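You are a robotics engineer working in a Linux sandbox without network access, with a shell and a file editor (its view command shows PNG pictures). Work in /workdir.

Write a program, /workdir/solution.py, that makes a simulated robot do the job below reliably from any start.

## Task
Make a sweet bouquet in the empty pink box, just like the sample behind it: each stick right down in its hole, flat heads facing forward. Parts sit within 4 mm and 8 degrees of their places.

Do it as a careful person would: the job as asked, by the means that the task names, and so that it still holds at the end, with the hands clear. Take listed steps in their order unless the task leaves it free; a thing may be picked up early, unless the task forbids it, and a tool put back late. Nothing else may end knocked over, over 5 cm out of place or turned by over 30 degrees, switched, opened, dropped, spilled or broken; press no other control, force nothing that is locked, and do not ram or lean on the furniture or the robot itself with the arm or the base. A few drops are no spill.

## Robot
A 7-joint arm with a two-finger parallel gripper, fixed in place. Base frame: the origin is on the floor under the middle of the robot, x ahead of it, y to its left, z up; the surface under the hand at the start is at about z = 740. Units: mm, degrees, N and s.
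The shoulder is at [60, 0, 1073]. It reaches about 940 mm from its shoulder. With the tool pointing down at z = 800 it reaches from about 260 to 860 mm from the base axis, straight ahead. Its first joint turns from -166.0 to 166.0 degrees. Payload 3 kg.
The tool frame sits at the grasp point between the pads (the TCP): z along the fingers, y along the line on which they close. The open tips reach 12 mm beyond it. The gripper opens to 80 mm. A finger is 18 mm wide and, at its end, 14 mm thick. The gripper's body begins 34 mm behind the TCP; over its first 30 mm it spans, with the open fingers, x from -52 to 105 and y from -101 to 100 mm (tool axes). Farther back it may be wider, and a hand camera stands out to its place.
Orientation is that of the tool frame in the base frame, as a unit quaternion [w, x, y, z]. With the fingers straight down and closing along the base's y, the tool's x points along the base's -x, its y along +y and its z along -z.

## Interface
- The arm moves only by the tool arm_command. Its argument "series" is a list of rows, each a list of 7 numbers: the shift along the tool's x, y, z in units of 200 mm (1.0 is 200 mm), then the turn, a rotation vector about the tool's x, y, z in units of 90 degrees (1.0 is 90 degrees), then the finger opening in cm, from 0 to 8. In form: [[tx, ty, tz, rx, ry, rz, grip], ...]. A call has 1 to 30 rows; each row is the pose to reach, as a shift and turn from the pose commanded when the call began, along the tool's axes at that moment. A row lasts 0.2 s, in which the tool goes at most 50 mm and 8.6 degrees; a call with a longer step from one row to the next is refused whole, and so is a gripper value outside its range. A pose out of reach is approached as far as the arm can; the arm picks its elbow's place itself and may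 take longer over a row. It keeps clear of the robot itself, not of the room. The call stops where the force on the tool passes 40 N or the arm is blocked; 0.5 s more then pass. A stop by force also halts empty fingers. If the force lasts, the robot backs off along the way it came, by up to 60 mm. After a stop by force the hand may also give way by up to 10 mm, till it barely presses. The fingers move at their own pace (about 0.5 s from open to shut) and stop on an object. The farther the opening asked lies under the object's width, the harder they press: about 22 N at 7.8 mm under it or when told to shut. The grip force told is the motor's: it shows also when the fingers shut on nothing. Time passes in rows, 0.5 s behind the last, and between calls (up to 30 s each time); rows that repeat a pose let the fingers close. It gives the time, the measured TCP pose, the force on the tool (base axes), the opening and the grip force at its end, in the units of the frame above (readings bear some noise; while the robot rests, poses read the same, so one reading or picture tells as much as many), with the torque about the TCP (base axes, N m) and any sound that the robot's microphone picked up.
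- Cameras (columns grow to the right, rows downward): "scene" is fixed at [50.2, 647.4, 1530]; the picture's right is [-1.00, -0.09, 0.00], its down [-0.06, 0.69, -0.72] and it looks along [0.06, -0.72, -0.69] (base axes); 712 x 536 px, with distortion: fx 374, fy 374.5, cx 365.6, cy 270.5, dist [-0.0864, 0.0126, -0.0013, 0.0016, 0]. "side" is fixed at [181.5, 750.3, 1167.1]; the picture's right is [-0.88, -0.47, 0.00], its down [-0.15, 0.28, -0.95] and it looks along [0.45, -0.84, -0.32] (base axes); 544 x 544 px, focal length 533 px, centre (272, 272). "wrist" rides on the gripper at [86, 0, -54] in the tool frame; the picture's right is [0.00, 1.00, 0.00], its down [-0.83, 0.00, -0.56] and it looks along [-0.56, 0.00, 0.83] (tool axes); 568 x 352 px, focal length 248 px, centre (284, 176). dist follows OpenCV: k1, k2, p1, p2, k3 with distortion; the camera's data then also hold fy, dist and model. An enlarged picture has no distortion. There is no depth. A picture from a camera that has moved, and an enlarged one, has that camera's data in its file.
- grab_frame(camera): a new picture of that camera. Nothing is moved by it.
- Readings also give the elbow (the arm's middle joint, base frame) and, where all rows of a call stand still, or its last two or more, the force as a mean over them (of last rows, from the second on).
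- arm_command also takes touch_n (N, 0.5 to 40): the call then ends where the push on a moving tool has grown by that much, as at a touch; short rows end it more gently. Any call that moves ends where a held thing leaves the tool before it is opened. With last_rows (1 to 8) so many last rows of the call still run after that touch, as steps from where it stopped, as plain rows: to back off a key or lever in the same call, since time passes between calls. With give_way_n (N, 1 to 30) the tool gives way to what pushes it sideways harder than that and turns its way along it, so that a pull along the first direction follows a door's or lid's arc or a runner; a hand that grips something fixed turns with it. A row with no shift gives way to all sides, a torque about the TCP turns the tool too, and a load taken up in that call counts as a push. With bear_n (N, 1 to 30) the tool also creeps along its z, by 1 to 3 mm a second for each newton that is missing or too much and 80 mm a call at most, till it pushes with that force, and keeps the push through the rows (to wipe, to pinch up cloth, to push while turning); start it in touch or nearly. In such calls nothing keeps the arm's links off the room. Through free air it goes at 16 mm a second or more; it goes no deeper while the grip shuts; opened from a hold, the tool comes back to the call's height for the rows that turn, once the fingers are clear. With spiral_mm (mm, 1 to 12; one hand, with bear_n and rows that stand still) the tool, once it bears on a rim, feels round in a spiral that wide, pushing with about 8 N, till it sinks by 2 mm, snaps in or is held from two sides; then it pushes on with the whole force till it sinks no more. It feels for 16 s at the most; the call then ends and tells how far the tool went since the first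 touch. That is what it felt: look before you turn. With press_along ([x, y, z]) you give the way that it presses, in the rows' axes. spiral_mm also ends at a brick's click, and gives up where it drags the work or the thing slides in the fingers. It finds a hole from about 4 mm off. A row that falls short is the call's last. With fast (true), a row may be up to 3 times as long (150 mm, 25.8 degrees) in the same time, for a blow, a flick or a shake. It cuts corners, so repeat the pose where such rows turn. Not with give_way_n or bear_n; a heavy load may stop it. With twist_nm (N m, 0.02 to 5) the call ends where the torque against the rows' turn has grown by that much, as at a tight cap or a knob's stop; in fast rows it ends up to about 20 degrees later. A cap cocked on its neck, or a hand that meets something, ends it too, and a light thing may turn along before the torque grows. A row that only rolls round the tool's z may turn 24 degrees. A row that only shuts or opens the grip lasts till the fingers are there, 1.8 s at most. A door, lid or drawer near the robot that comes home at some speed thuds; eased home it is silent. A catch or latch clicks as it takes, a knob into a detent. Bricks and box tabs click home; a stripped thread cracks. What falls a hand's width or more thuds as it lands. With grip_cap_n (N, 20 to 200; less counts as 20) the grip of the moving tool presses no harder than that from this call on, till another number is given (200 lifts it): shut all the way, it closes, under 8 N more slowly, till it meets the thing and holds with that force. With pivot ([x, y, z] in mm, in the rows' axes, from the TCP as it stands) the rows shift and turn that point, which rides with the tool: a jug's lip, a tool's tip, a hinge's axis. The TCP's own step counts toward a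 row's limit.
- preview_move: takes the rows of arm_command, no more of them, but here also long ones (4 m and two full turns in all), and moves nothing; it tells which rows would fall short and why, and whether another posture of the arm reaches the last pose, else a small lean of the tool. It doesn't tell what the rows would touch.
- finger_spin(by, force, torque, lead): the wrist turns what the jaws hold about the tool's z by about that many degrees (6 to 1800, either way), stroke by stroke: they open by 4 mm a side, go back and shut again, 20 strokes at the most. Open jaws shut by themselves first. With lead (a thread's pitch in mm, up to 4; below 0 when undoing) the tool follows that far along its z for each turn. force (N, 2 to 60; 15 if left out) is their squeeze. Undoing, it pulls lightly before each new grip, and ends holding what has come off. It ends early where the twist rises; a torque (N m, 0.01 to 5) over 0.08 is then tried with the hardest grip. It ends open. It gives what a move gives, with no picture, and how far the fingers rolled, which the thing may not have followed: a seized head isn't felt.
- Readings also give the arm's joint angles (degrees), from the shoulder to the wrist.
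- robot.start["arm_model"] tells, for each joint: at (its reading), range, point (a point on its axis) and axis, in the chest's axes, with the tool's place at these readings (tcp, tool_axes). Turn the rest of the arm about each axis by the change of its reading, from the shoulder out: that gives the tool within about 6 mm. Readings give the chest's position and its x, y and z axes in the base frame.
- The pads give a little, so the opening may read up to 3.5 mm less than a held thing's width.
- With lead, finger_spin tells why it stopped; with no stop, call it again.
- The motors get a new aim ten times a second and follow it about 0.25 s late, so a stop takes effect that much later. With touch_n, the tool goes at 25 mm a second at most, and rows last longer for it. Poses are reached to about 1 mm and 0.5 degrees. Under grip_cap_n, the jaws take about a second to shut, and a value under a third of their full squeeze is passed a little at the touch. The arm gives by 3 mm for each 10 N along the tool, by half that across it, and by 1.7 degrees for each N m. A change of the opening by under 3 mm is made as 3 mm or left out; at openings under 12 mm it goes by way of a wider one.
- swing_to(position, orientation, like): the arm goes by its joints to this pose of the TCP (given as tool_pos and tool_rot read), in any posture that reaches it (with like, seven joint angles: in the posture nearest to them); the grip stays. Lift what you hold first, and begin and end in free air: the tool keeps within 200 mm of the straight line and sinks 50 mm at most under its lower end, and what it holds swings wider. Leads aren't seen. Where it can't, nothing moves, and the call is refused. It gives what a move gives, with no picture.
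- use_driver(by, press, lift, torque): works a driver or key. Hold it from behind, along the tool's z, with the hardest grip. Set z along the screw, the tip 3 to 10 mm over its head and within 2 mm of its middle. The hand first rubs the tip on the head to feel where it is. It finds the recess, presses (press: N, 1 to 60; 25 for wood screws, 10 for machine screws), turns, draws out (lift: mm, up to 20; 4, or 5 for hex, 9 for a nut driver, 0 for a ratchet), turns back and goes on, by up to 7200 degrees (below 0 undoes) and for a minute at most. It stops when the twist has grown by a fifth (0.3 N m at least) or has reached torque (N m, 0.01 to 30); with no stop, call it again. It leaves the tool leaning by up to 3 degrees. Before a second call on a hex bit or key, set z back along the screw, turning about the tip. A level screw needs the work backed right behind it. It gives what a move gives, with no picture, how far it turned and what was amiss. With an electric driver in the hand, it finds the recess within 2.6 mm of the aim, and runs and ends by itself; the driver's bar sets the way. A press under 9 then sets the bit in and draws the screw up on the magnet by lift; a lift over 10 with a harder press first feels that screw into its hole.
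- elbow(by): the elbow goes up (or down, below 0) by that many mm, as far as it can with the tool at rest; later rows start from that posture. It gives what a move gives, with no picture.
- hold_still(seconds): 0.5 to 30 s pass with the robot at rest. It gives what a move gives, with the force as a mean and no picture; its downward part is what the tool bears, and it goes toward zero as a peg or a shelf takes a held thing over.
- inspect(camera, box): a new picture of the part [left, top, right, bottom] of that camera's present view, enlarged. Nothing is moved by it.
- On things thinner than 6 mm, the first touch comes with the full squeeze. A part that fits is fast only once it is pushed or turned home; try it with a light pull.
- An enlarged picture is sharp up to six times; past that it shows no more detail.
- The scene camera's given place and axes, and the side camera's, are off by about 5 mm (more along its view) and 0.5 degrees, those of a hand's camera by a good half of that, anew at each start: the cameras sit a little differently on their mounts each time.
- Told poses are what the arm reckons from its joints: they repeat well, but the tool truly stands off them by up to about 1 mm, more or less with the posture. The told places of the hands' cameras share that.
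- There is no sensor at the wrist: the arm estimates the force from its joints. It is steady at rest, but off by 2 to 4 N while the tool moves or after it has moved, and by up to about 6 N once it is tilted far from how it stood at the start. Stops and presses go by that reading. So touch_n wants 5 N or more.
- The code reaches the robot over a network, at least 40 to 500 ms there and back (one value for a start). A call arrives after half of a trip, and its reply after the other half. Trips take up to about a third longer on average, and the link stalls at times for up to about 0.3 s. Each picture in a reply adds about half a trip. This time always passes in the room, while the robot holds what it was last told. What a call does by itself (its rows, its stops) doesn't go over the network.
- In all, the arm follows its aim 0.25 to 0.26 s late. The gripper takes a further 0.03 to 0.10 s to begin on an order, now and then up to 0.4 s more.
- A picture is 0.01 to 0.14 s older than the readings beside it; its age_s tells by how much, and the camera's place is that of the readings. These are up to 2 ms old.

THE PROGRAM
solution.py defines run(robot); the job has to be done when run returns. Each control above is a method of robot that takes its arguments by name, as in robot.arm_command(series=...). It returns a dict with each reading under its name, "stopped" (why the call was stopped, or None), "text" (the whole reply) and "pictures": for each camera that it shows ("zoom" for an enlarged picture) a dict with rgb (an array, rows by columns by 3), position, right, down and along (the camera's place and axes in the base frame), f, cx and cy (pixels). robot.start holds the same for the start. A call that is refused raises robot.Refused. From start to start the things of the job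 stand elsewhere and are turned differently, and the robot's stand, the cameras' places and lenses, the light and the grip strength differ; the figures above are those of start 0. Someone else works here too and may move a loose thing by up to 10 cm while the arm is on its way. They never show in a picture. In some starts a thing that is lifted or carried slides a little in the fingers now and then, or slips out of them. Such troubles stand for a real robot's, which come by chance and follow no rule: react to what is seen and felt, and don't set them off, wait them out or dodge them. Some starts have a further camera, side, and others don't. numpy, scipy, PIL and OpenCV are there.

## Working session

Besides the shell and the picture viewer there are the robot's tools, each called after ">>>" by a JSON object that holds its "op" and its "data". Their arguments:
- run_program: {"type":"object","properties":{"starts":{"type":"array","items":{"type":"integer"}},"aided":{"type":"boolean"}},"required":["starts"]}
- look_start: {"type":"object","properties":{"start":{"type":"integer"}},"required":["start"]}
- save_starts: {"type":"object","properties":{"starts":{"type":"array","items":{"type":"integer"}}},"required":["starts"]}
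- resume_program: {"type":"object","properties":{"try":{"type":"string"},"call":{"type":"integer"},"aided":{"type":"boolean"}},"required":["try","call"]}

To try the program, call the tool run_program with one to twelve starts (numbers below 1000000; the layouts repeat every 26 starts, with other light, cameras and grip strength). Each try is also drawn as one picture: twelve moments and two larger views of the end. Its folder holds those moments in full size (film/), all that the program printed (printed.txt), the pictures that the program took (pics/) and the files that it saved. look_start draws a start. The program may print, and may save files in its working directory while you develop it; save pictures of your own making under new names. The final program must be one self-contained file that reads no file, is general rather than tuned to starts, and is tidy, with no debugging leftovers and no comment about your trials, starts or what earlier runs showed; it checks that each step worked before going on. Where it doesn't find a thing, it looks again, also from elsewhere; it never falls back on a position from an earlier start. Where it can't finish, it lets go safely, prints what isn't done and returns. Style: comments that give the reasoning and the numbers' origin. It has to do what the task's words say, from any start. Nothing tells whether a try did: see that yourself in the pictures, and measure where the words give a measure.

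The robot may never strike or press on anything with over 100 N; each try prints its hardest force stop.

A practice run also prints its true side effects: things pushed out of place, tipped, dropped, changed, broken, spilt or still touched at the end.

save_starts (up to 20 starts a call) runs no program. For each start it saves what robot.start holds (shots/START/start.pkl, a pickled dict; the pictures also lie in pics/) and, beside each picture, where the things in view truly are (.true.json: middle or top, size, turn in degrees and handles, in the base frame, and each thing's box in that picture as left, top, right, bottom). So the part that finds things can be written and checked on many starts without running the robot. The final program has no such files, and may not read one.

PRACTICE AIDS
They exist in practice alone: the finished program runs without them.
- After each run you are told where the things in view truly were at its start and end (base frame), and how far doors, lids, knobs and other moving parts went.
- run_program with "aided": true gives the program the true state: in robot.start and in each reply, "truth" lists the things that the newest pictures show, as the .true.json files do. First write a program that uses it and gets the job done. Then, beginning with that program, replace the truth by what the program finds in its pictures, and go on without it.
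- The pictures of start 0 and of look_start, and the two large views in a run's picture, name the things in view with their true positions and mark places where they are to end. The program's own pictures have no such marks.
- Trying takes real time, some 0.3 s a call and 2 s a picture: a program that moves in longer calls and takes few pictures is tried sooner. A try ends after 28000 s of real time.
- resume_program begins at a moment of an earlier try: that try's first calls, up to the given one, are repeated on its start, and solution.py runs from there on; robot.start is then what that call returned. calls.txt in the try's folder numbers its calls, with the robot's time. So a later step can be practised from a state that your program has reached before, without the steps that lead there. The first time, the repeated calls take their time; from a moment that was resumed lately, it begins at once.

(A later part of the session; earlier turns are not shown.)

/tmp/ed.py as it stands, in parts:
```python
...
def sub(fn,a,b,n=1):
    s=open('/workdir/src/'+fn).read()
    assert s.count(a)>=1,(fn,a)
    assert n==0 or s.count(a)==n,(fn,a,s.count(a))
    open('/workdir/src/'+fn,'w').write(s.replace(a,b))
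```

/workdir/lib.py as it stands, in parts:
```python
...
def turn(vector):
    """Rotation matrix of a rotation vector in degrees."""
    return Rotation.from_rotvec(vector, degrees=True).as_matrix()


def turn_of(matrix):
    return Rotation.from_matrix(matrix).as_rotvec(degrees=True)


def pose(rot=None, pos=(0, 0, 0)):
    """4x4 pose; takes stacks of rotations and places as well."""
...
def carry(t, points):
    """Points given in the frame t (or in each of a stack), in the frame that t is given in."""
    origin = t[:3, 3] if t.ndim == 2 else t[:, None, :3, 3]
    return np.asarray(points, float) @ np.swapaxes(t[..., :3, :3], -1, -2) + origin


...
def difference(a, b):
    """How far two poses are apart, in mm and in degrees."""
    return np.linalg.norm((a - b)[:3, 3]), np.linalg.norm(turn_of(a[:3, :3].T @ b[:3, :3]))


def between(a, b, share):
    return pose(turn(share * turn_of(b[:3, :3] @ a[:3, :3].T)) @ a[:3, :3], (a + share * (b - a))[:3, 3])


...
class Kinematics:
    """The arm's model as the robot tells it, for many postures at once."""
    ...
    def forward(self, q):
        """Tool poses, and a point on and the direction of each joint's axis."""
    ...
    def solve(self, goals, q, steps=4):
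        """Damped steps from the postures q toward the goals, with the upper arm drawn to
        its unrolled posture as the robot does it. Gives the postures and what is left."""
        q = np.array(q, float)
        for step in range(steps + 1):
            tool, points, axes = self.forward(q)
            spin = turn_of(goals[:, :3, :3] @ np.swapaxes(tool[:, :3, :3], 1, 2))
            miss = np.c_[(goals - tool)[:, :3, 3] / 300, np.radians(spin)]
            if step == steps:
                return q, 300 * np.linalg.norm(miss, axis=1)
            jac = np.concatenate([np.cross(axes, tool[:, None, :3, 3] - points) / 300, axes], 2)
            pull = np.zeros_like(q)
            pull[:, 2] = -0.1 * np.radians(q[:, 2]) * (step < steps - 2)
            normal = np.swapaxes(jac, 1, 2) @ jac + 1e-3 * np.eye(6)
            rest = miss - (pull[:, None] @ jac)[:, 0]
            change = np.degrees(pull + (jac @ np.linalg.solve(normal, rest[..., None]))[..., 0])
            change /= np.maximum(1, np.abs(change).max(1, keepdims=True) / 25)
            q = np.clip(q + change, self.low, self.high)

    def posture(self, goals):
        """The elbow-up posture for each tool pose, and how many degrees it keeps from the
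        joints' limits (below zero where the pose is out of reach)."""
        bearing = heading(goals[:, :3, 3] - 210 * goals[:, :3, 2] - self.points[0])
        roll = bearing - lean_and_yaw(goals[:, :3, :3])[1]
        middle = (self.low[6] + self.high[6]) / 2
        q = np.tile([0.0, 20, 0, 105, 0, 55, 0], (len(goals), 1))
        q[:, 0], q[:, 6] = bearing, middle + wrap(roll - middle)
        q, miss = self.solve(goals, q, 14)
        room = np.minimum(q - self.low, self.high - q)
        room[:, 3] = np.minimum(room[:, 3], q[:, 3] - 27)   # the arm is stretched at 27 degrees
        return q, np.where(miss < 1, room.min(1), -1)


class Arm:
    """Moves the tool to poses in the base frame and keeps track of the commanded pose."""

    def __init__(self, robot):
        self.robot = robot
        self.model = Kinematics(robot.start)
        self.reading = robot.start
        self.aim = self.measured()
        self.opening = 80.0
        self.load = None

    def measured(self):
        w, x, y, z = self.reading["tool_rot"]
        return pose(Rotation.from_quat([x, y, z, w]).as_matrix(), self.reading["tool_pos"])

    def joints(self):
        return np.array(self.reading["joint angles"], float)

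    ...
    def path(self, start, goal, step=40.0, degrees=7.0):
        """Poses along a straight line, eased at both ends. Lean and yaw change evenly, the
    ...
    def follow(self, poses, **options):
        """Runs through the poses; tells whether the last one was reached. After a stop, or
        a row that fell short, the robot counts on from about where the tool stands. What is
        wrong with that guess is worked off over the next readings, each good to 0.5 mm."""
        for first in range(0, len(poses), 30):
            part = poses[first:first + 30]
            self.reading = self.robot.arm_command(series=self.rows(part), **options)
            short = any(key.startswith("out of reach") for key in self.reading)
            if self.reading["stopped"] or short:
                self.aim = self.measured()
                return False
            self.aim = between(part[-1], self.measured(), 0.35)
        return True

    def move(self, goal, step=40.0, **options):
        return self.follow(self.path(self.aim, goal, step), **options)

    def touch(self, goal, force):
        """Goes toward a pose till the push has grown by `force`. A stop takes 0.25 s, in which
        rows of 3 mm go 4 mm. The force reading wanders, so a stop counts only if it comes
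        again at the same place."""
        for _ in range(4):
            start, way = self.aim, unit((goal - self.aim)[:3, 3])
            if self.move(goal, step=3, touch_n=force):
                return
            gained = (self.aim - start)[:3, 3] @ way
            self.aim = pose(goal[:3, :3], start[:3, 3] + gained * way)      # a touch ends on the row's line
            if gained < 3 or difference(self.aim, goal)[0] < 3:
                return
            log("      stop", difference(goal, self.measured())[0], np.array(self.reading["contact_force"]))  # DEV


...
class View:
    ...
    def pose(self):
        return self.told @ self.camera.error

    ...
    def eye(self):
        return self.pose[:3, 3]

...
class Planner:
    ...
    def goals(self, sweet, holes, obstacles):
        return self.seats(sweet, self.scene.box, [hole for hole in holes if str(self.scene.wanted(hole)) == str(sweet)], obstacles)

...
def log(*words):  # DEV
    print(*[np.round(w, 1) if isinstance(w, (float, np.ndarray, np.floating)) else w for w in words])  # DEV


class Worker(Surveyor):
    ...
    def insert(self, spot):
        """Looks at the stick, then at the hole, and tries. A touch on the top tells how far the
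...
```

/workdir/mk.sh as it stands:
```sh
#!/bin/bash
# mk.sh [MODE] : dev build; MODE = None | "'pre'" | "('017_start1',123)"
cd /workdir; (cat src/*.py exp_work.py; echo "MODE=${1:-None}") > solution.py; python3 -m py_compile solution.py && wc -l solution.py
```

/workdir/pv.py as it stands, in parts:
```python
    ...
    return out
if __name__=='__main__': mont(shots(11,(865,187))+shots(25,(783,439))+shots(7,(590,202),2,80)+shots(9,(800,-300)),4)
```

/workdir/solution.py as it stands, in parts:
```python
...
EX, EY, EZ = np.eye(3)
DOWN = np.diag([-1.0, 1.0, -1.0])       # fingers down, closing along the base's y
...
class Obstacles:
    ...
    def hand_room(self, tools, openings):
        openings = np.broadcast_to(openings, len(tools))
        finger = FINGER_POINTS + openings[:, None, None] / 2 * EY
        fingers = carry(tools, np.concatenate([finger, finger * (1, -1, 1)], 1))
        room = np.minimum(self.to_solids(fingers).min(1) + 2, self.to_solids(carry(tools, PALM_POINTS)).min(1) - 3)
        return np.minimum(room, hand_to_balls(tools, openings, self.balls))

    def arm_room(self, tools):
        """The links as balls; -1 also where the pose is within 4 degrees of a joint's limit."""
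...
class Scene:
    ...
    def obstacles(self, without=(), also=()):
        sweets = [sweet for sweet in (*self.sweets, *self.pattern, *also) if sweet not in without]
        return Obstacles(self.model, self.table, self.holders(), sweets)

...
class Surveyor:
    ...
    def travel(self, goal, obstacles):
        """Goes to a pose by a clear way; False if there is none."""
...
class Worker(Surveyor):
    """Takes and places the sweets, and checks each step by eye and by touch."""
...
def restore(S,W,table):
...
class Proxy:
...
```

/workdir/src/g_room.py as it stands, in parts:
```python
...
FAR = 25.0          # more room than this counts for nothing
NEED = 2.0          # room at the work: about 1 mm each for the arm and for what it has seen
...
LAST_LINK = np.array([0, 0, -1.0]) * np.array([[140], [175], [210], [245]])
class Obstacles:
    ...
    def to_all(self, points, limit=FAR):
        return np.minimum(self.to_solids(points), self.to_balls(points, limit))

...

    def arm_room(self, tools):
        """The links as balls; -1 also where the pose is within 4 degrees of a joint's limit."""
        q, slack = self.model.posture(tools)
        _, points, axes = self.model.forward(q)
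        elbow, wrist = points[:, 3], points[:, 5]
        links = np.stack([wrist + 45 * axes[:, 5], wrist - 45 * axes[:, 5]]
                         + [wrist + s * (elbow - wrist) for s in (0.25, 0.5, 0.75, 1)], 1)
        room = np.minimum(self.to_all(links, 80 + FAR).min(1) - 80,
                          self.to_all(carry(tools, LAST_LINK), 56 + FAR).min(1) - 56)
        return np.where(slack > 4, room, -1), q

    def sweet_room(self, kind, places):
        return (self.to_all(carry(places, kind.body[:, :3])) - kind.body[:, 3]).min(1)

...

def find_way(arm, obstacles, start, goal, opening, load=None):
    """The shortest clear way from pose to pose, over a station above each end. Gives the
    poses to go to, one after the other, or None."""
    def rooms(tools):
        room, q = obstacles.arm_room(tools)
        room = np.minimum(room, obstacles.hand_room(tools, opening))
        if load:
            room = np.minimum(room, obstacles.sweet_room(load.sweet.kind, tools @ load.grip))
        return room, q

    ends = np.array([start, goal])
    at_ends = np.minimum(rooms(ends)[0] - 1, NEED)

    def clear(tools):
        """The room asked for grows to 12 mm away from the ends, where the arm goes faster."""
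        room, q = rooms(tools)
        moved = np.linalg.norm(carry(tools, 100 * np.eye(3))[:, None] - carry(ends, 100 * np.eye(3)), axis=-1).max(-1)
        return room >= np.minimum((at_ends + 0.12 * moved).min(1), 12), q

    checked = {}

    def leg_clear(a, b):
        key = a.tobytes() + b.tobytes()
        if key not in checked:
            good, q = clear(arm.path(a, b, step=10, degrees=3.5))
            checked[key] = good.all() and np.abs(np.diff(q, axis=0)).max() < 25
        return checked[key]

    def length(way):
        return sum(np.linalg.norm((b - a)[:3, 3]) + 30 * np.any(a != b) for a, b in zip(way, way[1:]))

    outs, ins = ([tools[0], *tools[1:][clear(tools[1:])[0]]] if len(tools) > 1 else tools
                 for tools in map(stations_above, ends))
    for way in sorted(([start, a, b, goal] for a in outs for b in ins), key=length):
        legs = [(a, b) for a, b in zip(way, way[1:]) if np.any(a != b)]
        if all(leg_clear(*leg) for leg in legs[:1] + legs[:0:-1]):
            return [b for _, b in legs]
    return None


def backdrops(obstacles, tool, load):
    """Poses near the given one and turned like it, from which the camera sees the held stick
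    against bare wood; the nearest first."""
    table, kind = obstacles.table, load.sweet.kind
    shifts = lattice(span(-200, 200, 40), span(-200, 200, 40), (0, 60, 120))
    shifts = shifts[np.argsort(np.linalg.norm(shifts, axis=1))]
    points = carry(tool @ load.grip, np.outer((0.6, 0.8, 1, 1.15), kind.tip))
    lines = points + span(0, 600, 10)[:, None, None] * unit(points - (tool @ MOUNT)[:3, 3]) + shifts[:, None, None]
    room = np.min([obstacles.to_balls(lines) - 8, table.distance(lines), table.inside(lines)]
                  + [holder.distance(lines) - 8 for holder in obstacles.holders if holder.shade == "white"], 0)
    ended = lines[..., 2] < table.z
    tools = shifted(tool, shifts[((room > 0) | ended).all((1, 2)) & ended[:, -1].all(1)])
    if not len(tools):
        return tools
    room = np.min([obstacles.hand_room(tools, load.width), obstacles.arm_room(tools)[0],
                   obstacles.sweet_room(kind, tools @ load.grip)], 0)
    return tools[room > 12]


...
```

```bash
cd /workdir && cat > exp_mn.py <<'E'
from dev import *
st,calls=pickle.load(open('runs/024_start0/calls.pkl','rb'))
K=Kinematics(st)
def meas(r):
    w,x,y,z=r['tool_rot']; return pose(Rotation.from_quat([x,y,z,w]).as_matrix(),r['tool_pos'])
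def track(q,poses,L=300,W=np.ones(7),pull=0,damp=1e-4,sub=3):
    q=np.array(q,float)[None]; prev=K.forward(q)[0][0]
    for g in poses:
        for s in range(1,sub+1):
            goal=between(prev,g,s/sub)[None]
            tool,points,axes=K.forward(q)
            spin=turn_of(goal[:,:3,:3]@np.swapaxes(tool[:,:3,:3],1,2))
            miss=np.c_[(goal-tool)[:,:3,3]/L,np.radians(spin)][0]
            J=np.concatenate([np.cross(axes,tool[:,None,:3,3]-points)/L,axes],2)[0].T*W
            dq=W*(J.T@np.linalg.solve(J@J.T+damp*np.eye(6),miss))
            q=np.clip(q+np.degrees(dq),K.low,K.high)
        prev=g
    return q[0]
data=[]; r0=st
for n,a,r in calls:
    S=np.array(a['series']); P=meas(r0)@pose(turn(S[:,3:6]*90),S[:,:3]*200)
    data.append((np.array(r0['joint angles']),P,np.array(r['joint angles']))); r0=r
if __name__=='__main__':
  for q0,P,q1 in data:
    q=track(q0,P); print(q1,'  d',q1-q0,' err',q-q1)
E
python3 exp_mn.py
```

```text
[  1.4  -4.4  -2.7 142.1  -3.6   7.3  94.7]   d [ -2.   22.3  45.1   4.6  18.3 -55.7 125.5]  err [ 2.2 -0.1 -2.4  0.1 -0.7 -0.3  0.5]
[10.5 42.3 13.7 60.1 -4.2 86.9 14.6]   d [  9.1  46.7  16.4 -82.   -0.6  79.6 -80.1]  err [-0.2  0.1  0.4 -0.2 -0.3  0.  -0. ]
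[ -0.8  30.2  26.1  94.1 -33.5  44.4 -91.1]   d [ -11.3  -12.1   12.4   34.   -29.3  -42.5 -105.7]  err [-0.8  0.3  1.  -0.3 -0.3  0.7  0. ]
[  -8.2   47.4   28.7   60.5  -28.   109.5 -166.2]   d [ -7.4  17.2   2.6 -33.6   5.5  65.1 -75.1]  err [-0.4 -0.   0.6  0.2 -0.2 -0.1  0.3]
[-19.7   0.3  10.  125.4 -17.   58.4 -35.5]   d [-11.5 -47.1 -18.7  64.9  11.  -51.1 130.7]  err [-1.4 -0.2  1.2  0.3  0.  -0.3 -0. ]
[-24.7  24.4   2.4  96.3 -11.6  40.1 -11.7]   d [ -5.   24.1  -7.6 -29.1   5.4 -18.3  23.8]  err [-0.5  0.2  0.8 -0.2 -0.3  0.1  0.2]
[-12.8   9.4  -4.7 116.9 -14.1  56.6  52.2]   d [ 11.9 -15.   -7.1  20.6  -2.5  16.5  63.9]  err [-0.6 -0.   0.6  0.1 -0.2  0.1  0.2]
[  -8.    -2.7    6.5  130.1   17.8   63.7 -120.9]   d [   4.8  -12.1   11.2   13.2   31.9    7.1 -173.1]  err [-0.9  0.   1.   0.1 -0.4 -0.   0.2]
[  -4.1   -4.2    7.3  132.5   26.    63.8 -162.2]   d [  3.9  -1.5   0.8   2.4   8.2   0.1 -41.3]  err [-0.4 -0.   0.3 -0.   0.1  0.  -0.3]
[-35.  -19.9  29.3 145.9  -5.9  37.8   5.8]   d [-30.9 -15.7  22.   13.4 -31.9 -26.  168. ]  err [ 3.5  0.6 -3.5  0.  -2.4 -0.1  1.6]
[-55.8 -26.4  44.6 150.6 -12.   23.6  61.8]   d [-20.8  -6.5  15.3   4.7  -6.1 -14.2  56. ]  err [-0.7 -0.3  0.8 -0.   1.4 -0.2 -0.8]
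[-33.5 -14.1  50.5 141.4 -36.9  56.8 -22.1]   d [ 22.3  12.3   5.9  -9.2 -24.9  33.2 -83.9]  err [-0.6 -0.3  0.5  0.2  0.4 -0.3  0.2]
[  -6.5   38.1   49.8  105.3 -121.5   90.3   84.8]   d [ 27.   52.2  -0.7 -36.1 -84.6  33.5 106.9]  err [ 0.4 -0.2 -0.6  0.3  0.  -0.3  0. ]
[-49.7  26.9  50.  104.  -64.2  89.4  -3.2]   d [-43.2 -11.2   0.2  -1.3  57.3  -0.9 -88. ]  err [-0.4  0.3  0.5 -0.3 -0.2  0.3 -0.1]
[-34.6 -21.4  34.4 156.7  37.9  11.8  72.8]   d [ 15.1 -48.3 -15.6  52.7 102.1 -77.6  76. ]  err [ 0.6  0.  -0.6  0.2 -0.1 -0.3  0. ]
[-33.1 -21.5  33.5 157.2  40.1  10.8  72.7]   d [ 1.5 -0.1 -0.9  0.5  2.2 -1.  -0.1]  err [-0.3  0.1  0.1 -0.2 -0.3  0.4  0.2]
[-38.1  19.1  57.5 109.1 -42.8  73.9 -20. ]   d [ -5.   40.6  24.  -48.1 -82.9  63.1 -92.7]  err [ 0.3 -0.6 -0.6  0.3  0.6 -0.5  0.1]
[  -2.6   54.3   49.7   54.4  -61.   120.1 -121.2]   d [  35.5   35.2   -7.8  -54.7  -18.2   46.2 -101.2]  err [-0.6  0.2  1.3  0.8 -1.3  0.2  0.2]
[ -7.8  43.3  25.2  69.4 -52.9 118.3  41.5]   d [ -5.2 -11.  -24.5  15.    8.1  -1.8 162.7]  err [-0.2  0.1  0.2 -0.2  0.3  0.1  0.2]
[ -7.5  43.   19.3  70.5 -53.5 118.   80.4]   d [ 0.3 -0.3 -5.9  1.1 -0.6 -0.3 38.9]  err [ 0.5 -0.5 -1.1  0.4  0.6 -0.6 -0.2]
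[ -3.7  39.7  46.1  77.  -53.9  77.5  30.4]   d [  3.8  -3.3  26.8   6.5  -0.4 -40.5 -50. ]  err [ 0.5 -0.1 -0.7  0.   0.3 -0.3  0.1]
[-34.7  50.1  59.5  86.7  -1.8  64.   67.8]   d [-31.   10.4  13.4   9.7  52.1 -13.5  37.4]  err [ 0.4 -0.2 -0.4 -0.4  0.2  0.6 -0.1]
[-40.5  34.3  79.2 111.7 -40.1  99.6 -26.9]   d [ -5.8 -15.8  19.7  25.  -38.3  35.6 -94.7]  err [ 0.   0.1  0.  -0.  -0.1 -0.1  0.5]
[-30.2  41.3  81.  118.  -44.8 128.1 -71.6]   d [ 10.3   7.    1.8   6.3  -4.7  28.5 -44.7]  err [-0.3  0.1  0.3  0.3 -0.1 -0.1 -0.3]
[-80.   48.  105.8 134.9 -50.1  97.  -43.2]   d [-49.8   6.7  24.8  16.9  -5.3 -31.1  28.4]  err [ 0.   0.1 -0.1 -0.1  0.   0.2  0.2]
[-57.4  30.6  65.6 108.6 -37.   55.5  95. ]   d [ 22.6 -17.4 -40.2 -26.3  13.1 -41.5 138.2]  err [-0.5  0.3  0.7 -0.  -0.4 -0.1  0. ]
[-56.9  30.9  65.  107.9 -36.6  55.2  96.3]   d [ 0.5  0.3 -0.6 -0.7  0.4 -0.3  1.3]  err [-0.1 -0.2  0.1  0.3 -0.2 -0.2  0.4]
[-57.   49.2  77.4  88.3 -42.6 114.  -25.5]   d [  -0.1   18.3   12.4  -19.6   -6.    58.8 -121.8]  err [ 0.1 -0.2 -0.4 -0.1  0.2 -0.2  0. ]
[-31.6  56.5  72.   79.2 -37.6 116.8 -14.1]   d [25.4  7.3 -5.4 -9.1  5.   2.8 11.4]  err [-0.2  0.1  0.4  0.  -0.   0.3 -0.2]
[-106.9   42.8   89.9  133.   -73.1   29.8   48.6]   d [-75.3 -13.7  17.9  53.8 -35.5 -87.   62.7]  err [-0.1 -1.8 -0.5  0.3  0.8 -1.6 -0.1]
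[-121.6   27.7  142.6  163.9  -50.5    8.2  118.8]   d [-14.7 -15.1  52.7  30.9  22.6 -21.6  70.2]  err [ 6.8  2.6 -7.4 -1.4 -9.   3.3  0.2]
[-96.5  69.8 118.2 149.2 -54.9  77.  -61.7]   d [  25.1   42.1  -24.4  -14.7   -4.4   68.8 -180.5]  err [-0.2 -0.7  0.3 -0.1  0.5 -0.   0.3]
[ -43.3   63.3   73.6   56.   -75.8  121.9 -176. ]   d [  53.2   -6.5  -44.6  -93.2  -20.9   44.9 -114.3]  err [-0.   1.1  1.7 -0.4 -2.   0.8 -0. ]
[-31.5  61.1  60.5  62.5 -41.2 154.1 -69.4]   d [ 11.8  -2.2 -13.1   6.5  34.6  32.2 106.6]  err [-0.  -0.9 -0.7  0.7  0.5 -0.6 -0.7]
[-46.9  33.9  41.7  84.3 -37.9  98.5  61.2]   d [-15.4 -27.2 -18.8  21.8   3.3 -55.6 130.6]  err [ 1.1 -0.6 -1.6  0.3  0.8 -0.6 -0.7]
[-48.1  30.8  37.4  87.4 -35.2  87.8  84.3]   d [ -1.2  -3.1  -4.3   3.1   2.7 -10.7  23.1]  err [-0.8  0.4  1.2 -0.2 -0.3  0.4  0.7]
[-63.9  43.   87.4 114.5 -31.5  81.  -58.2]   d [ -15.8   12.2   50.    27.1    3.7   -6.8 -142.5]  err [-0.5 -2.2 -0.6  0.8  1.9 -1.3 -1.4]
[ -50.3   60.6   92.3  114.3  -42.6   78.  -107.4]   d [ 13.6  17.6   4.9  -0.2 -11.1  -3.  -49.2]  err [ 0.   0.5  0.2 -0.  -0.4  0.4  0.2]
[ -63.2   51.2   98.6  132.5  -89.    47.4 -100.9]   d [-12.9  -9.4   6.3  18.2 -46.4 -30.6   6.5]  err [-0.  -1.1 -0.3 -0.1  0.4 -0.9 -0. ]
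[-30.   24.9  74.8 110.1 -33.1  89.8  16.5]   d [ 33.2 -26.3 -23.8 -22.4  55.9  42.4 117.4]  err [ 0.1  0.3  0.2 -0.1 -0.1  0.4  0.4]
[ 15.   33.7  32.   89.3 -20.5 126.9 116.9]   d [ 45.    8.8 -42.8 -20.8  12.6  37.1 100.4]  err [-5.8  2.6  7.7 -0.5 -2.2  1.4  2.1]
[-32.4  17.2  11.3 114.2  28.7  23.1  49. ]   d [ -47.4  -16.5  -20.7   24.9   49.2 -103.8  -67.9]  err [-6.7  0.1  6.8  0.8 -3.9 -1.1  2.7]
[ -89.2   25.3   83.3  136.8   44.5  -10.9 -123.2]   d [ -56.8    8.1   72.    22.6   15.8  -34.  -172.2]  err [  7.2  -5.8  -5.1  -8.7  42.3   5.9 -36.8]
[-88.8  19.5  51.5 108.5  18.9  77.2  34.4]   d [  0.4  -5.8 -31.8 -28.3 -25.6  88.1 157.6]  err [ 0.1  0.6  0.1 -0.7 -0.6  0.6  0.2]
[-31.7  25.2  47.6 109.5 -33.7  36.7   4.8]   d [ 57.1   5.7  -3.9   1.  -52.6 -40.5 -29.6]  err [-0.6  0.4  0.7 -0.  -1.4 -0.1  1.2]
[ -65.4   56.8   88.2  105.5  -36.8   67.6 -141.6]   d [ -33.7   31.6   40.6   -4.    -3.1   30.9 -146.4]  err [ 0.3 -0.7 -0.4 -0.3  0.8  0.  -0.6]
[-132.5   51.8  100.8  143.7  -74.1   42.3 -130.8]   d [-67.1  -5.   12.6  38.2 -37.3 -25.3  10.8]  err [-0.2 -1.1 -0.1  0.1  0.6 -1.  -0.5]
[-83.6  22.1  89.3 132.2   2.9  32.6  19.5]   d [ 48.9 -29.7 -11.5 -11.5  77.   -9.7 150.3]  err [-0.2 -0.4  0.3 -0.1  0.9  0.5 -0.9]
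[-54.9  22.5  69.4 122.2  17.8  35.   61. ]   d [ 28.7   0.4 -19.9 -10.   14.9   2.4  41.5]  err [-0.6  0.3  0.5  0.1 -0.5 -0.4  0.7]
[-71.6  39.6  80.1 106.  -31.   65.7 -59.1]   d [ -16.7   17.1   10.7  -16.2  -48.8   30.7 -120.1]  err [ 0.2  0.3 -0.  -0.2 -0.2  0.2 -0.2]
[-90.9  39.7  73.9 101.7 -33.8  73.9 -71.6]   d [-19.3   0.1  -6.2  -4.3  -2.8   8.2 -12.5]  err [-0.3  0.2  0.2  0.4 -0.3 -0.3  0.5]
```

```bash
cd /workdir && for d in 020_start1 021_start1 022_start1 023_start0; do echo == $d; head -c 1800 runs/$d/printed.txt; echo; tail -14 runs/$d/solution.py | cut -c1-220 | grep -n -i "elbow\|swing" ; done
```

```text
== 020_start1
time: 682.9
tool_pos: [468.5, -160.6, 1079.0]
tool_rot: [0.455, 0.195, 0.857, 0.146]
contact_force: [3.4, 0.4, 1.4]
ft_torque: [-0.03, 0.34, 0.07]
gripper_width: 38.2
grasp_force: 38.5
joint angles: [30.0, -49.5, -74.5, 158.7, -86.8, 1.1, 57.9]
elbow: [-96.0, -181.8, 1294.9]
joints allow a turn about the tool's z of: [200.0, -260.0]
chest position: [-0.1, -0.0, 1073.2]
chest axes: [[1.0, -0.0001, 0.0], [0.0001, 1.0, 0.0001], [0.0, -0.0001, 1.0]]

== 021_start1
time: 684.9
tool_pos: [524.4, -178.6, 927.4]
tool_rot: [0.59, 0.17, 0.765, 0.195]
contact_force: [3.2, -0.6, 2.0]
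ft_torque: [-0.14, 0.12, 0.16]
gripper_width: 37.9
grasp_force: 37.9
joint angles: [52.4, -98.7, -110.6, 139.4, -163.0, 11.1, 84.0]
elbow: [-66.0, -290.8, 996.9]
out of reach, approached as far as the arm can: row 6 (row 6: joint 2, 5 at its end (1 is at the shoulder); short by 19.0 mm and 3.0 degrees)
joints allow a turn about the tool's z of: [30.0, -290.0]
chest position: [-0.1, 0.1, 1073.2]
chest axes: [[1.0, 0.0001, 0.0], [-0.0001, 1.0, 0.0], [0.0, 0.0, 1.0]]

== 022_start1
[ -43.    5.   12.  153.  137.   59. -134.] [ 149.  -62. 1381.]
start 684.9 [  52.  -99. -111.  139. -163.   11.   84.] [ -66. -291.  996.] off [0.0, 0.0] None []
elbow 686.0 [  52.  -99. -111.  139. -163.   11.   84.] [ -67. -291.  997.] off [0.7, 0.0] None []
elbow 687.0 [  52.  -99. -111.  139. -163.   11.   84.] [ -67. -291.  997.] off [0.7, 0.1] None []
15, 0.11, 0.16]
gripper_width: 38.2
grasp_force: 39.1
joint angles: [52.4, -98.7, -110.6, 139.4, -163.0, 11.1, 83.9]
elbow: [-67.0, -291.2, 997.0]
out of reach, approached as far as the arm can: row 1
chest position: [-0.1, 0.1, 1073.2]
chest axes: [[1.0, 0.0, 0.0], [0.0, 1.0, 0.0], [0.0, 0.0, 1.0]]
up 688.7 [  52.  -86.  -94.  144. -146.   13.   87.] [ -70. -299. 1090.] off [0.8, 0.5] None []
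like [ -31.  -15.    3.  153.  129.   46. -117.] excursion [ 82. 111. 157.]
swing 696.3 [ -29.  -15.    0.  154.  130.   45. -118.] [  58.    2. 1400.] off [0.9, 0.6] None []
every row is in reach

6:    def show(tag): r=arm.reading; print(tag,r['time'],arm.joints(),np.array(r['elbow']),'off',np.round(difference(arm.measured(),T),1).tolist(),r.get('stopped'),[k for k in r if k not in now])
9:        arm.reading=robot.elbow(by=300); show('elbow')
13:    arm.reading=robot.swing_to(position=arm.reading['tool_pos'],orientation=arm.reading['tool_rot'],like=q[0].tolist()); show('swing')
== 023_start0
[  3. -27. -48. 138. -22.  63. -31.] [-27. -19.  48. 162.  -8. -29. -62.] [4.] [[ 355. -331. 1067.]
 [ 458. -256. 1099.]
 [ 531. -152. 1116.]
 [ 568.  -31. 1115.]
 [ 563.   91. 1101.]
 [ 520.  200. 1080.]]
3.5 [-26. -19.  48. 162.  -8. -29. -62.] (np.float64(0.9055385138136902), np.float64(0.11457844910866188))
fk (np.float64(0.24738965989867256), np.float64(0.07982048882462303))

12:    arm.reading=robot.swing_to(position=T[:3,3].tolist(),orientation=[w,x,y,z],like=q[0].tolist()); print(arm.reading['time'],arm.joints(),difference(arm.measured(),T))
```

```bash
cd /workdir && ./mk.sh "'pre'" && cat >> solution.py <<'E'
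def run(robot):
    robot=Proxy(robot); S=Worker(robot); keys=pickle.load(open('/workdir/v/keys.pkl','rb')); now=np.r_[robot.start['joint angles'],robot.start['pictures']['wrist']['rgb'].mean((0,1))]
    W=pickle.load(open(f'/workdir/v/w/full{keys[min(keys,key=lambda k:np.abs(np.array(k)-now).sum())]}.pkl','rb')); restore(S,dict(W,z=W['table']['z']),W['table'])
    arm=S.arm; rng=np.random.default_rng(int(now[0]*10)%100); ob=S.scene.obstacles(); n=0
    while n<30:
        g=pose(turn(np.r_[rng.normal(0,32,2),0])@turn(rng.uniform(-180,180)*EZ)@DOWN,(rng.uniform(400,750),rng.uniform(-300,300),rng.uniform(1000,1060)))
        if min(ob.arm_room(g[None])[0].min(),ob.hand_room(g[None],80).min())>20:
            S.travel(g,ob); n+=1
            arm.reading=robot.elbow(by=300)
    pickle.dump((robot.start,CALLS),open('calls.pkl','wb'))
E
```

```text
2548 solution.py
```

>>> {"op": "run_program", "data": {"starts": [0]}}

```text
start 0: the program ran to its end; ended at 214 s after 70 calls; force stops 0; side effects: none; picture: runs/025_start0/film.png
truly, at the start (base frame, mm): bouquet box middle [535.0, -48.0, 762.0], turned -53.0 degrees; ball lollipop middle [520.0, 284.0, 785.0], turned -87.0 degrees; ball lollipop middle [528.0, 136.0, 785.0], turned -87.0 degrees; swirl lollipop middle [581.0, 286.0, 806.0], turned -87.0 degrees; bow pick middle [586.0, 213.0, 774.0], turned -87.0 degrees; swirl lollipop middle [590.0, 139.0, 806.0], turned -87.0 degrees; toffee pick middle [642.0, 289.0, 831.0], turned -87.0 degrees; star pick middle [646.0, 215.0, 828.0], turned -87.0 degrees; toffee pick middle [649.0, 143.0, 831.0], turned -87.0 degrees; ball lollipop middle [530.0, -269.0, 785.0], turned -95.0 degrees; ball lollipop middle [523.0, -343.0, 785.0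], turned -95.0 degrees; ball lollipop middle [517.0, -416.0, 785.0], turned -95.0 degrees; swirl lollipop middle [643.0, -189.0, 746.0], turned 62.0 degrees; swirl lollipop middle [694.0, -169.0, 746.0], turned -169.0 degrees; star pick middle [652.0, -281.0, 828.0], turned -95.0 degrees; toffee pick middle [639.0, -427.0, 831.0], turned -95.0 degrees
truly, at the end (base frame, mm): bouquet box middle [535.0, -48.0, 762.0], turned -53.0 degrees; ball lollipop middle [520.0, 284.0, 785.0], turned -87.0 degrees; ball lollipop middle [528.0, 136.0, 785.0], turned -87.0 degrees; swirl lollipop middle [581.0, 286.0, 806.0], turned -87.0 degrees; bow pick middle [586.0, 213.0, 774.0], turned -87.0 degrees; swirl lollipop middle [590.0, 139.0, 806.0], turned -87.0 degrees; toffee pick middle [642.0, 289.0, 831.0], turned -87.0 degrees; star pick middle [646.0, 215.0, 828.0], turned -87.0 degrees; toffee pick middle [649.0, 143.0, 831.0], turned -87.0 degrees; ball lollipop middle [530.0, -269.0, 785.0], turned -95.0 degrees; ball lollipop middle [523.0, -343.0, 785.0], turned -95.0 degrees; ball lollipop middle [517.0, -416.0, 785.0], turned -95.0 degrees; swirl lollipop middle [643.0, -189.0, 746.0], turned 62.0 degrees; swirl lollipop middle [694.0, -169.0, 746.0], turned -169.0 degrees; star pick middle [652.0, -281.0, 828.0], turned -95.0 degrees; toffee pick middle [639.0, -427.0, 831.0], turned -95.0 degrees
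```

```bash
cd /workdir && cat > /tmp/a.py <<'E'
import sys; sys.path.insert(0,'/workdir')
from dev import *
st,calls=pickle.load(open('runs/025_start0/calls.pkl','rb'))
K=Kinematics(st)
def meas(r):
    w,x,y,z=r['tool_rot']; return pose(Rotation.from_quat([x,y,z,w]).as_matrix(),r['tool_pos'])
r0=st
for n,a,r in calls:
    if n=='elbow':
        q=K.posture(meas(r)[None])[0][0]
        print(np.array(r0['joint angles']).round(),np.array(r['joint angles']).round(),q.round(),round(r0['elbow'][2]),round(r['elbow'][2]),'t',round(r['time']-r0['time'],1),np.round(difference(meas(r),meas(r0)),1),r['stopped'],[k for k in r if k not in r0])
    r0=r
E
python3 /tmp/a.py
```

```text
[ -4.  -4.   2. 145.  -4.  -1.  95.] [ -3.  -4.   2. 145.  -3.  -1.  94.] [ -2.  -4.   1. 145.  -4.  -1.  95.] 1394 1394 t 0.9 [0.2 0.1] None ['out of reach, approached as far as the arm can']
[ 8. 44. 19. 57. -7. 90. 16.] [ 8. 44. 19. 57. -7. 90. 16.] [18. 43.  1. 57.  4. 89. 11.] 1244 1244 t 0.9 [0.2 0.1] None ['out of reach, approached as far as the arm can']
[ -4.  30.  30.  96. -39.  43. -87.] [  7.  28.  16.  96. -30.  40. -92.] [  25.   27.   -4.   97.  -17.   37. -100.] 1309 1315 t 1.2 [0.1 0.1] None ['out of reach, approached as far as the arm can']
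[  -1.   51.   20.   51.  -25.  116. -170.] [  -1.   51.   20.   51.  -25.  116. -170.] [  10.   50.   -2.   52.  -12.  113. -176.] 1209 1209 t 0.9 [0.4 0.2] None ['out of reach, approached as far as the arm can']
[-10.   0.   1. 125. -19.  59. -34.] [-10.   0.   1. 125. -19.  59. -34.] [ -6.   0.  -3. 125. -19.  59. -34.] 1388 1388 t 0.9 [0.1 0.2] None ['out of reach, approached as far as the arm can']
[-18.  24.  -5.  99.  -9.  35. -12.] [-18.  24.  -5.  99.  -9.  35. -12.] [-20.  24.  -3.  99. -11.  35. -11.] 1330 1330 t 0.9 [0.3 0.2] None ['out of reach, approached as far as the arm can']
[ -4.  10. -13. 117. -15.  57.  53.] [ -4.  10. -13. 117. -15.  57.  53.] [-14.  10.  -3. 117. -17.  57.  54.] 1371 1371 t 0.9 [0.2 0. ] None ['out of reach, approached as far as the arm can']
[   1.   -3.    1.  131.   28.   66. -164.] [   1.   -3.    1.  131.   28.   67. -164.] [  -2.   -3.    4.  131.   28.   67. -164.] 1393 1393 t 0.9 [0.2 0.1] None ['out of reach, approached as far as the arm can']
[-53. -26.  41. 152. -28.  20.  75.] [-47. -24.  34. 151. -35.  22.  80.] [ -9. -19.  -3. 148. -56.  32.  95.] 1385 1390 t 1.1 [0.3 0. ] None ['out of reach, approached as far as the arm can']
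[-23. -10.  43. 140. -46.  63. -14.] [-23. -10.  43. 140. -46.  63. -14.] [ 27.  -7.  -6. 140. -52.  68. -10.] 1395 1395 t 0.9 [0.4 0.1] None ['out of reach, approached as far as the arm can']
[   3.   38.   39.  106. -128.   97.   90.] [  22.   33.   17.  104. -118.   89.   95.] [  53.   33.  -20.  103. -105.   75.   99.] 1282 1296 t 1.4 [0.5 0.1] None ['out of reach, approached as far as the arm can']
[-10.  21.   4. 104. -55.  82.  -7.] [-10.  21.   4. 104. -55.  82.  -7.] [  1.  21.  -8. 105. -52.  79.  -8.] 1339 1339 t 0.9 [0.6 0.3] None ['out of reach, approached as far as the arm can']
[ -6. -19.  -1. 162.  -2.   0. 104.] [ -6. -19.  -1. 162.  -2.   0. 104.] [ -7. -19.   0. 162.  -0.   0. 102.] 1399 1399 t 0.9 [0.1 0. ] None ['out of reach, approached as far as the arm can']
[  12.   52.   23.   50.  -49.  118. -128.] [  12.   52.   23.   50.  -49.  118. -128.] [  26.   49.   -5.   52.  -31.  112. -134.] 1211 1210 t 1.4 [1.  0.1] None ['out of reach, approached as far as the arm can']
[ 15.  47. -13.  68. -43. 115.  71.] [ 15.  47. -13.  68. -43. 115.  71.] [ 11.  46.  -7.  68. -46. 117.  73.] 1231 1231 t 1.0 [0.3 0.1] None ['out of reach, approached as far as the arm can']
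[ 21.  32.  11.  80. -37.  68.  25.] [ 20.  32.  11.  80. -37.  68.  25.] [ 32.  31.  -5.  81. -28.  65.  21.] 1300 1300 t 1.0 [0.4 0.1] None ['out of reach, approached as far as the arm can']
[-12.  37.  24.  85.  32.  71.  49.] [ 0. 35.  9. 84. 42. 74. 44.] [ 1. 35.  8. 84. 42. 75. 44.] 1281 1285 t 1.3 [1.  0.2] None ['out of reach, approached as far as the arm can']
[ 19.  17.  25. 118. -34. 117. -92.] [ 19.  17.  25. 118. -34. 117. -92.] [ 45.  15.  -3. 119. -30. 114. -97.] 1354 1354 t 0.9 [0.2 0. ] None ['out of reach, approached as far as the arm can']
[  4.  -8.  12. 137. -18.  76. -73.] [  4.  -8.  12. 137. -18.  76. -73.] [ 19.  -8.  -2. 137. -19.  76. -71.] 1397 1397 t 0.9 [0.1 0.2] None ['out of reach, approached as far as the arm can']
[ -2.  14.   2. 111.  -3.  46.  75.] [ -2.  14.   2. 111.  -3.  46.  75.] [  1.  14.  -0. 111.  -2.  46.  75.] 1359 1359 t 0.9 [0.2 0. ] None ['out of reach, approached as far as the arm can']
[-12.  25.  12.  87. -14. 105. -48.] [-12.  25.  12.  87. -14. 105. -48.] [ -1.  25.  -1.  87. -10. 104. -51.] 1325 1325 t 0.9 [0.2 0.1] None ['out of reach, approached as far as the arm can']
[  2.  37.  18.  75.  -8. 113. -36.] [  2.  37.  18.  75.  -8. 113. -36.] [ 14.  36.  -0.  75.  -1. 113. -42.] 1277 1277 t 0.9 [0.6 0.2] None ['out of reach, approached as far as the arm can']
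[-11.   1.   1. 138.  50.   5. -42.] [-12.   1.   1. 138.  49.   5. -41.] [-13.   1.   2. 138.  49.   5. -41.] 1388 1388 t 0.9 [0.2 0.1] None ['out of reach, approached as far as the arm can']
[ 13. -25.  33. 161.  80.   7.  21.] [ 24. -23.  22. 162.  74.   2.  25.] [ 42. -24.  -6. 170.  17.  -5.  69.] 1389 1394 t 1.1 [0.8 0.1] None ['out of reach, approached as far as the arm can']
[  24.  -31.  -12.  154.    2.   50. -105.] [  24.  -31.  -12.  154.    2.   50. -105.] [  11.  -31.    1.  154.   11.   51. -112.] 1385 1385 t 0.9 [0.3 0. ] None ['out of reach, approached as far as the arm can']
[   3.   49.  -24.   55.  -12.  103. -198.] [   3.   49.  -24.   55.  -12.  103. -198.] [  -8.   47.   -4.   54.  -25.  105. -192.] 1225 1225 t 0.9 [0.5 0.1] None ['out of reach, approached as far as the arm can']
[  27.   58.  -41.   64.  -13.  143. -125.] [  18.   53.  -25.   63.  -18.  145. -116.] [   4.   51.   -2.   61.  -26.  149. -105.] 1188 1202 t 1.3 [0.4 0. ] None ['out of reach, approached as far as the arm can']
[ 31.  52. -71.  86.  22.  86.  49.] [ -2.  29. -20.  86. -13.  84.  71.] [-16.  28.  -3.  86. -20.  85.  75.] 1249 1313 t 2.0 [0.5 0.1] None ['out of reach, approached as far as the arm can']
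[   2.    9.   22.  116.   17.   67. -150.] [   2.    9.   22.  116.   17.   67. -150.] [  20.    9.    4.  116.   20.   68. -152.] 1373 1373 t 0.9 [0.3 0.1] None ['out of reach, approached as far as the arm can']
[ -11.   -3.   35.  142.  -30.   -1. -131.] [ -11.   -3.   35.  142.  -30.   -1. -131.] [  20.   -2.    3.  140.  -40.   -0. -123.] 1392 1392 t 1.0 [0.2 0.1] None ['out of reach, approached as far as the arm can']
```

```bash
cd /workdir && cp -r src v/src_ctx7
cat ed.py && cat > /tmp/e.py <<'E'
import sys; sys.path.insert(0,'/workdir')
from ed import sub
sub('b_arm','''        """Damped steps from the postures q toward the goals, with the upper arm drawn to
        its unrolled posture as the robot does it. Gives the postures and what is left."""''','''        """Damped steps from the postures q toward the goals. All but the last two also
        unroll the upper arm, which lifts the elbow. Gives the postures and what is left."""''')
sub('b_arm','''        return q, np.where(miss < 1, room.min(1), -1)
''','''        return q, np.where(miss < 1, room.min(1), -1)

    def track(self, q, goals):
        """The postures in which the robot passes these poses from the posture q on, or None if
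        it falls short. It takes the least joint steps, so its elbow wanders."""
        postures = [q]
        for goal in goals:
            q, miss = self.solve(goal[None], postures[-1][None], 2)
            if miss[0] > 3:
                return None
            postures.append(q[0])
        return np.array(postures[1:])
''')
sub('b_arm','''    def touch(self, goal, force):''','''    def settle(self):
        """Lifts the elbow again, if it has wandered far from the posture that was planned for."""
        if np.abs(self.model.posture(self.aim[None])[0] - self.joints()).max() > 20:
            before = self.joints()  # DEV
            self.reading = self.robot.elbow(by=300)
            self.aim = between(self.aim, self.measured(), 0.35)
            log("      settle", np.abs(self.model.posture(self.aim[None])[0] - before).max(), np.abs(self.model.posture(self.aim[None])[0] - self.joints()).max())  # DEV

    def touch(self, goal, force):''')
sub('g_room','''    def arm_room(self, tools):
        """The links as balls; -1 also where the pose is within 4 degrees of a joint's limit."""
        q, slack = self.model.posture(tools)
        _, points, axes = self.model.forward(q)
        elbow, wrist = points[:, 3], points[:, 5]
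        links = np.stack([wrist + 45 * axes[:, 5], wrist - 45 * axes[:, 5]]
                         + [wrist + s * (elbow - wrist) for s in (0.25, 0.5, 0.75, 1)], 1)
        room = np.minimum(self.to_all(links, 80 + FAR).min(1) - 80,
                          self.to_all(carry(tools, LAST_LINK), 56 + FAR).min(1) - 56)
        return np.where(slack > 4, room, -1), q
''','''    def links_room(self, q):
        """The links are taken as balls."""
        tools, points, axes = self.model.forward(q)
        elbow, wrist = points[:, 3], points[:, 5]
        links = np.stack([wrist + 45 * axes[:, 5], wrist - 45 * axes[:, 5]]
                         + [wrist + s * (elbow - wrist) for s in (0.25, 0.5, 0.75, 1)], 1)
        return np.minimum(self.to_all(links, 80 + FAR).min(1) - 80,
                          self.to_all(carry(tools, LAST_LINK), 56 + FAR).min(1) - 56)

    def arm_room(self, tools):
        """The room with the elbow up, and those postures; -1 within 4 degrees of a joint's limit."""
        q, slack = self.model.posture(tools)
        return np.where(slack > 4, self.links_room(q), -1), q
''')
a=open('/workdir/src/g_room.py').read()
i=a.index('def find_way'); j=a.index('def backdrops')
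new='''def find_way(arm, obstacles, start, goal, opening, load=None):
    """The shortest clear way from pose to pose, over a station above each end. Gives the
    poses to go to, one after the other, or None."""
    def rooms(tools):
        room = np.minimum(obstacles.arm_room(tools)[0], obstacles.hand_room(tools, opening))
        return np.minimum(room, obstacles.sweet_room(load.sweet.kind, tools @ load.grip)) if load else room

    ends = np.array([start, goal])
    first, last = arm.model.posture(ends)[0]
    first = arm.joints() if start is arm.aim else first
    at_ends = np.minimum(rooms(ends) - 1, NEED)

    def asked(tools):
        """The room asked for grows to 12 mm away from the ends, where the arm goes faster."""
        moved = np.linalg.norm(carry(tools, 100 * np.eye(3))[:, None] - carry(ends, 100 * np.eye(3)), axis=-1).max(-1)
        return np.minimum((at_ends + 0.12 * moved).min(1), 12)

    checked = {}

    def leg_clear(a, b):
        key = a.tobytes() + b.tobytes()
        if key not in checked:
            tools = arm.path(a, b, step=10, degrees=3.5)
            checked[key] = (rooms(tools) >= asked(tools)).all()
        return checked[key]

    def arm_follows(legs):
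        """With the elbow as it will wander. Up to 70 degrees of that can be taken back."""
        tools = np.concatenate([arm.path(a, b, step=20, degrees=6) for a, b in legs])
        q = arm.model.track(first, tools)
        return (q is not None and np.abs(q[-1] - last).max() < max(70, np.abs(q[0] - arm.model.posture(tools[:1])[0]).max())
                and (obstacles.links_room(q) >= np.minimum(asked(tools), obstacles.links_room(q[:1])) - 10).all())

    def length(legs):
        return sum(np.linalg.norm((b - a)[:3, 3]) + 30 for a, b in legs)

    outs, ins = ([tools[0], *tools[1:][(rooms(tools) >= asked(tools))[1:]]] for tools in map(stations_above, ends))
    ways = sorted(([(a, b) for a, b in ((start, out), (out, into), (into, goal)) if np.any(a != b)]
                   for out in outs for into in ins), key=length)
    free = (legs for legs in ways if all(leg_clear(*leg) for leg in legs[:1] + legs[:0:-1]))
    return next(([b for _, b in legs] for legs in itertools.islice(free, 12) if not legs or arm_follows(legs)), None)


'''
open('/workdir/src/g_room.py','w').write(a[:i]+new+a[j:])
sub('h_scene','''                return False
        return way is not None
''','''                return False
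        if way:
            self.arm.settle()
        return way is not None
''')
E
python3 /tmp/e.py
```

```text
import re
def sub(fn,a,b,n=1):
    s=open('/workdir/src/'+fn).read()
    assert s.count(a)>=1,(fn,a)
    assert n==0 or s.count(a)==n,(fn,a,s.count(a))
    open('/workdir/src/'+fn,'w').write(s.replace(a,b))Traceback (most recent call last):
  File "/tmp/e.py", line 3, in <module>
    sub('b_arm','''        """Damped steps from the postures q toward the goals, with the upper arm drawn to
    ~~~^^^^^^^^^^^^^^^^^^^^^^^^^^^^^^^^^^^^^^^^^^^^^^^^^^^^^^^^^^^^^^^^^^^^^^^^^^^^^^^^^^^^^^^^^^^^^^^^^^^^^
            its unrolled posture as the robot does it. Gives the postures and what is left."""''','''        """Damped steps from the postures q toward the goals. All but the last two also
            ^^^^^^^^^^^^^^^^^^^^^^^^^^^^^^^^^^^^^^^^^^^^^^^^^^^^^^^^^^^^^^^^^^^^^^^^^^^^^^^^^^^^^^^^^^^^^^^^^^^^^^^^^^^^^^^^^^^^^^^^^^^^^^^^^^^^^^^^^^^^^^^^^^^^^^^^^^^^^^^^^^^^^^^^^^^^^^^^
            unroll the upper arm, which lifts the elbow. Gives the postures and what is left."""''')
            ^^^^^^^^^^^^^^^^^^^^^^^^^^^^^^^^^^^^^^^^^^^^^^^^^^^^^^^^^^^^^^^^^^^^^^^^^^^^^^^^^^^^^^^^
  File "/workdir/ed.py", line 3, in sub
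    s=open('/workdir/src/'+fn).read()
      ~~~~^^^^^^^^^^^^^^^^^^^^
FileNotFoundError: [Errno 2] No such file or directory: '/workdir/src/b_arm'
```

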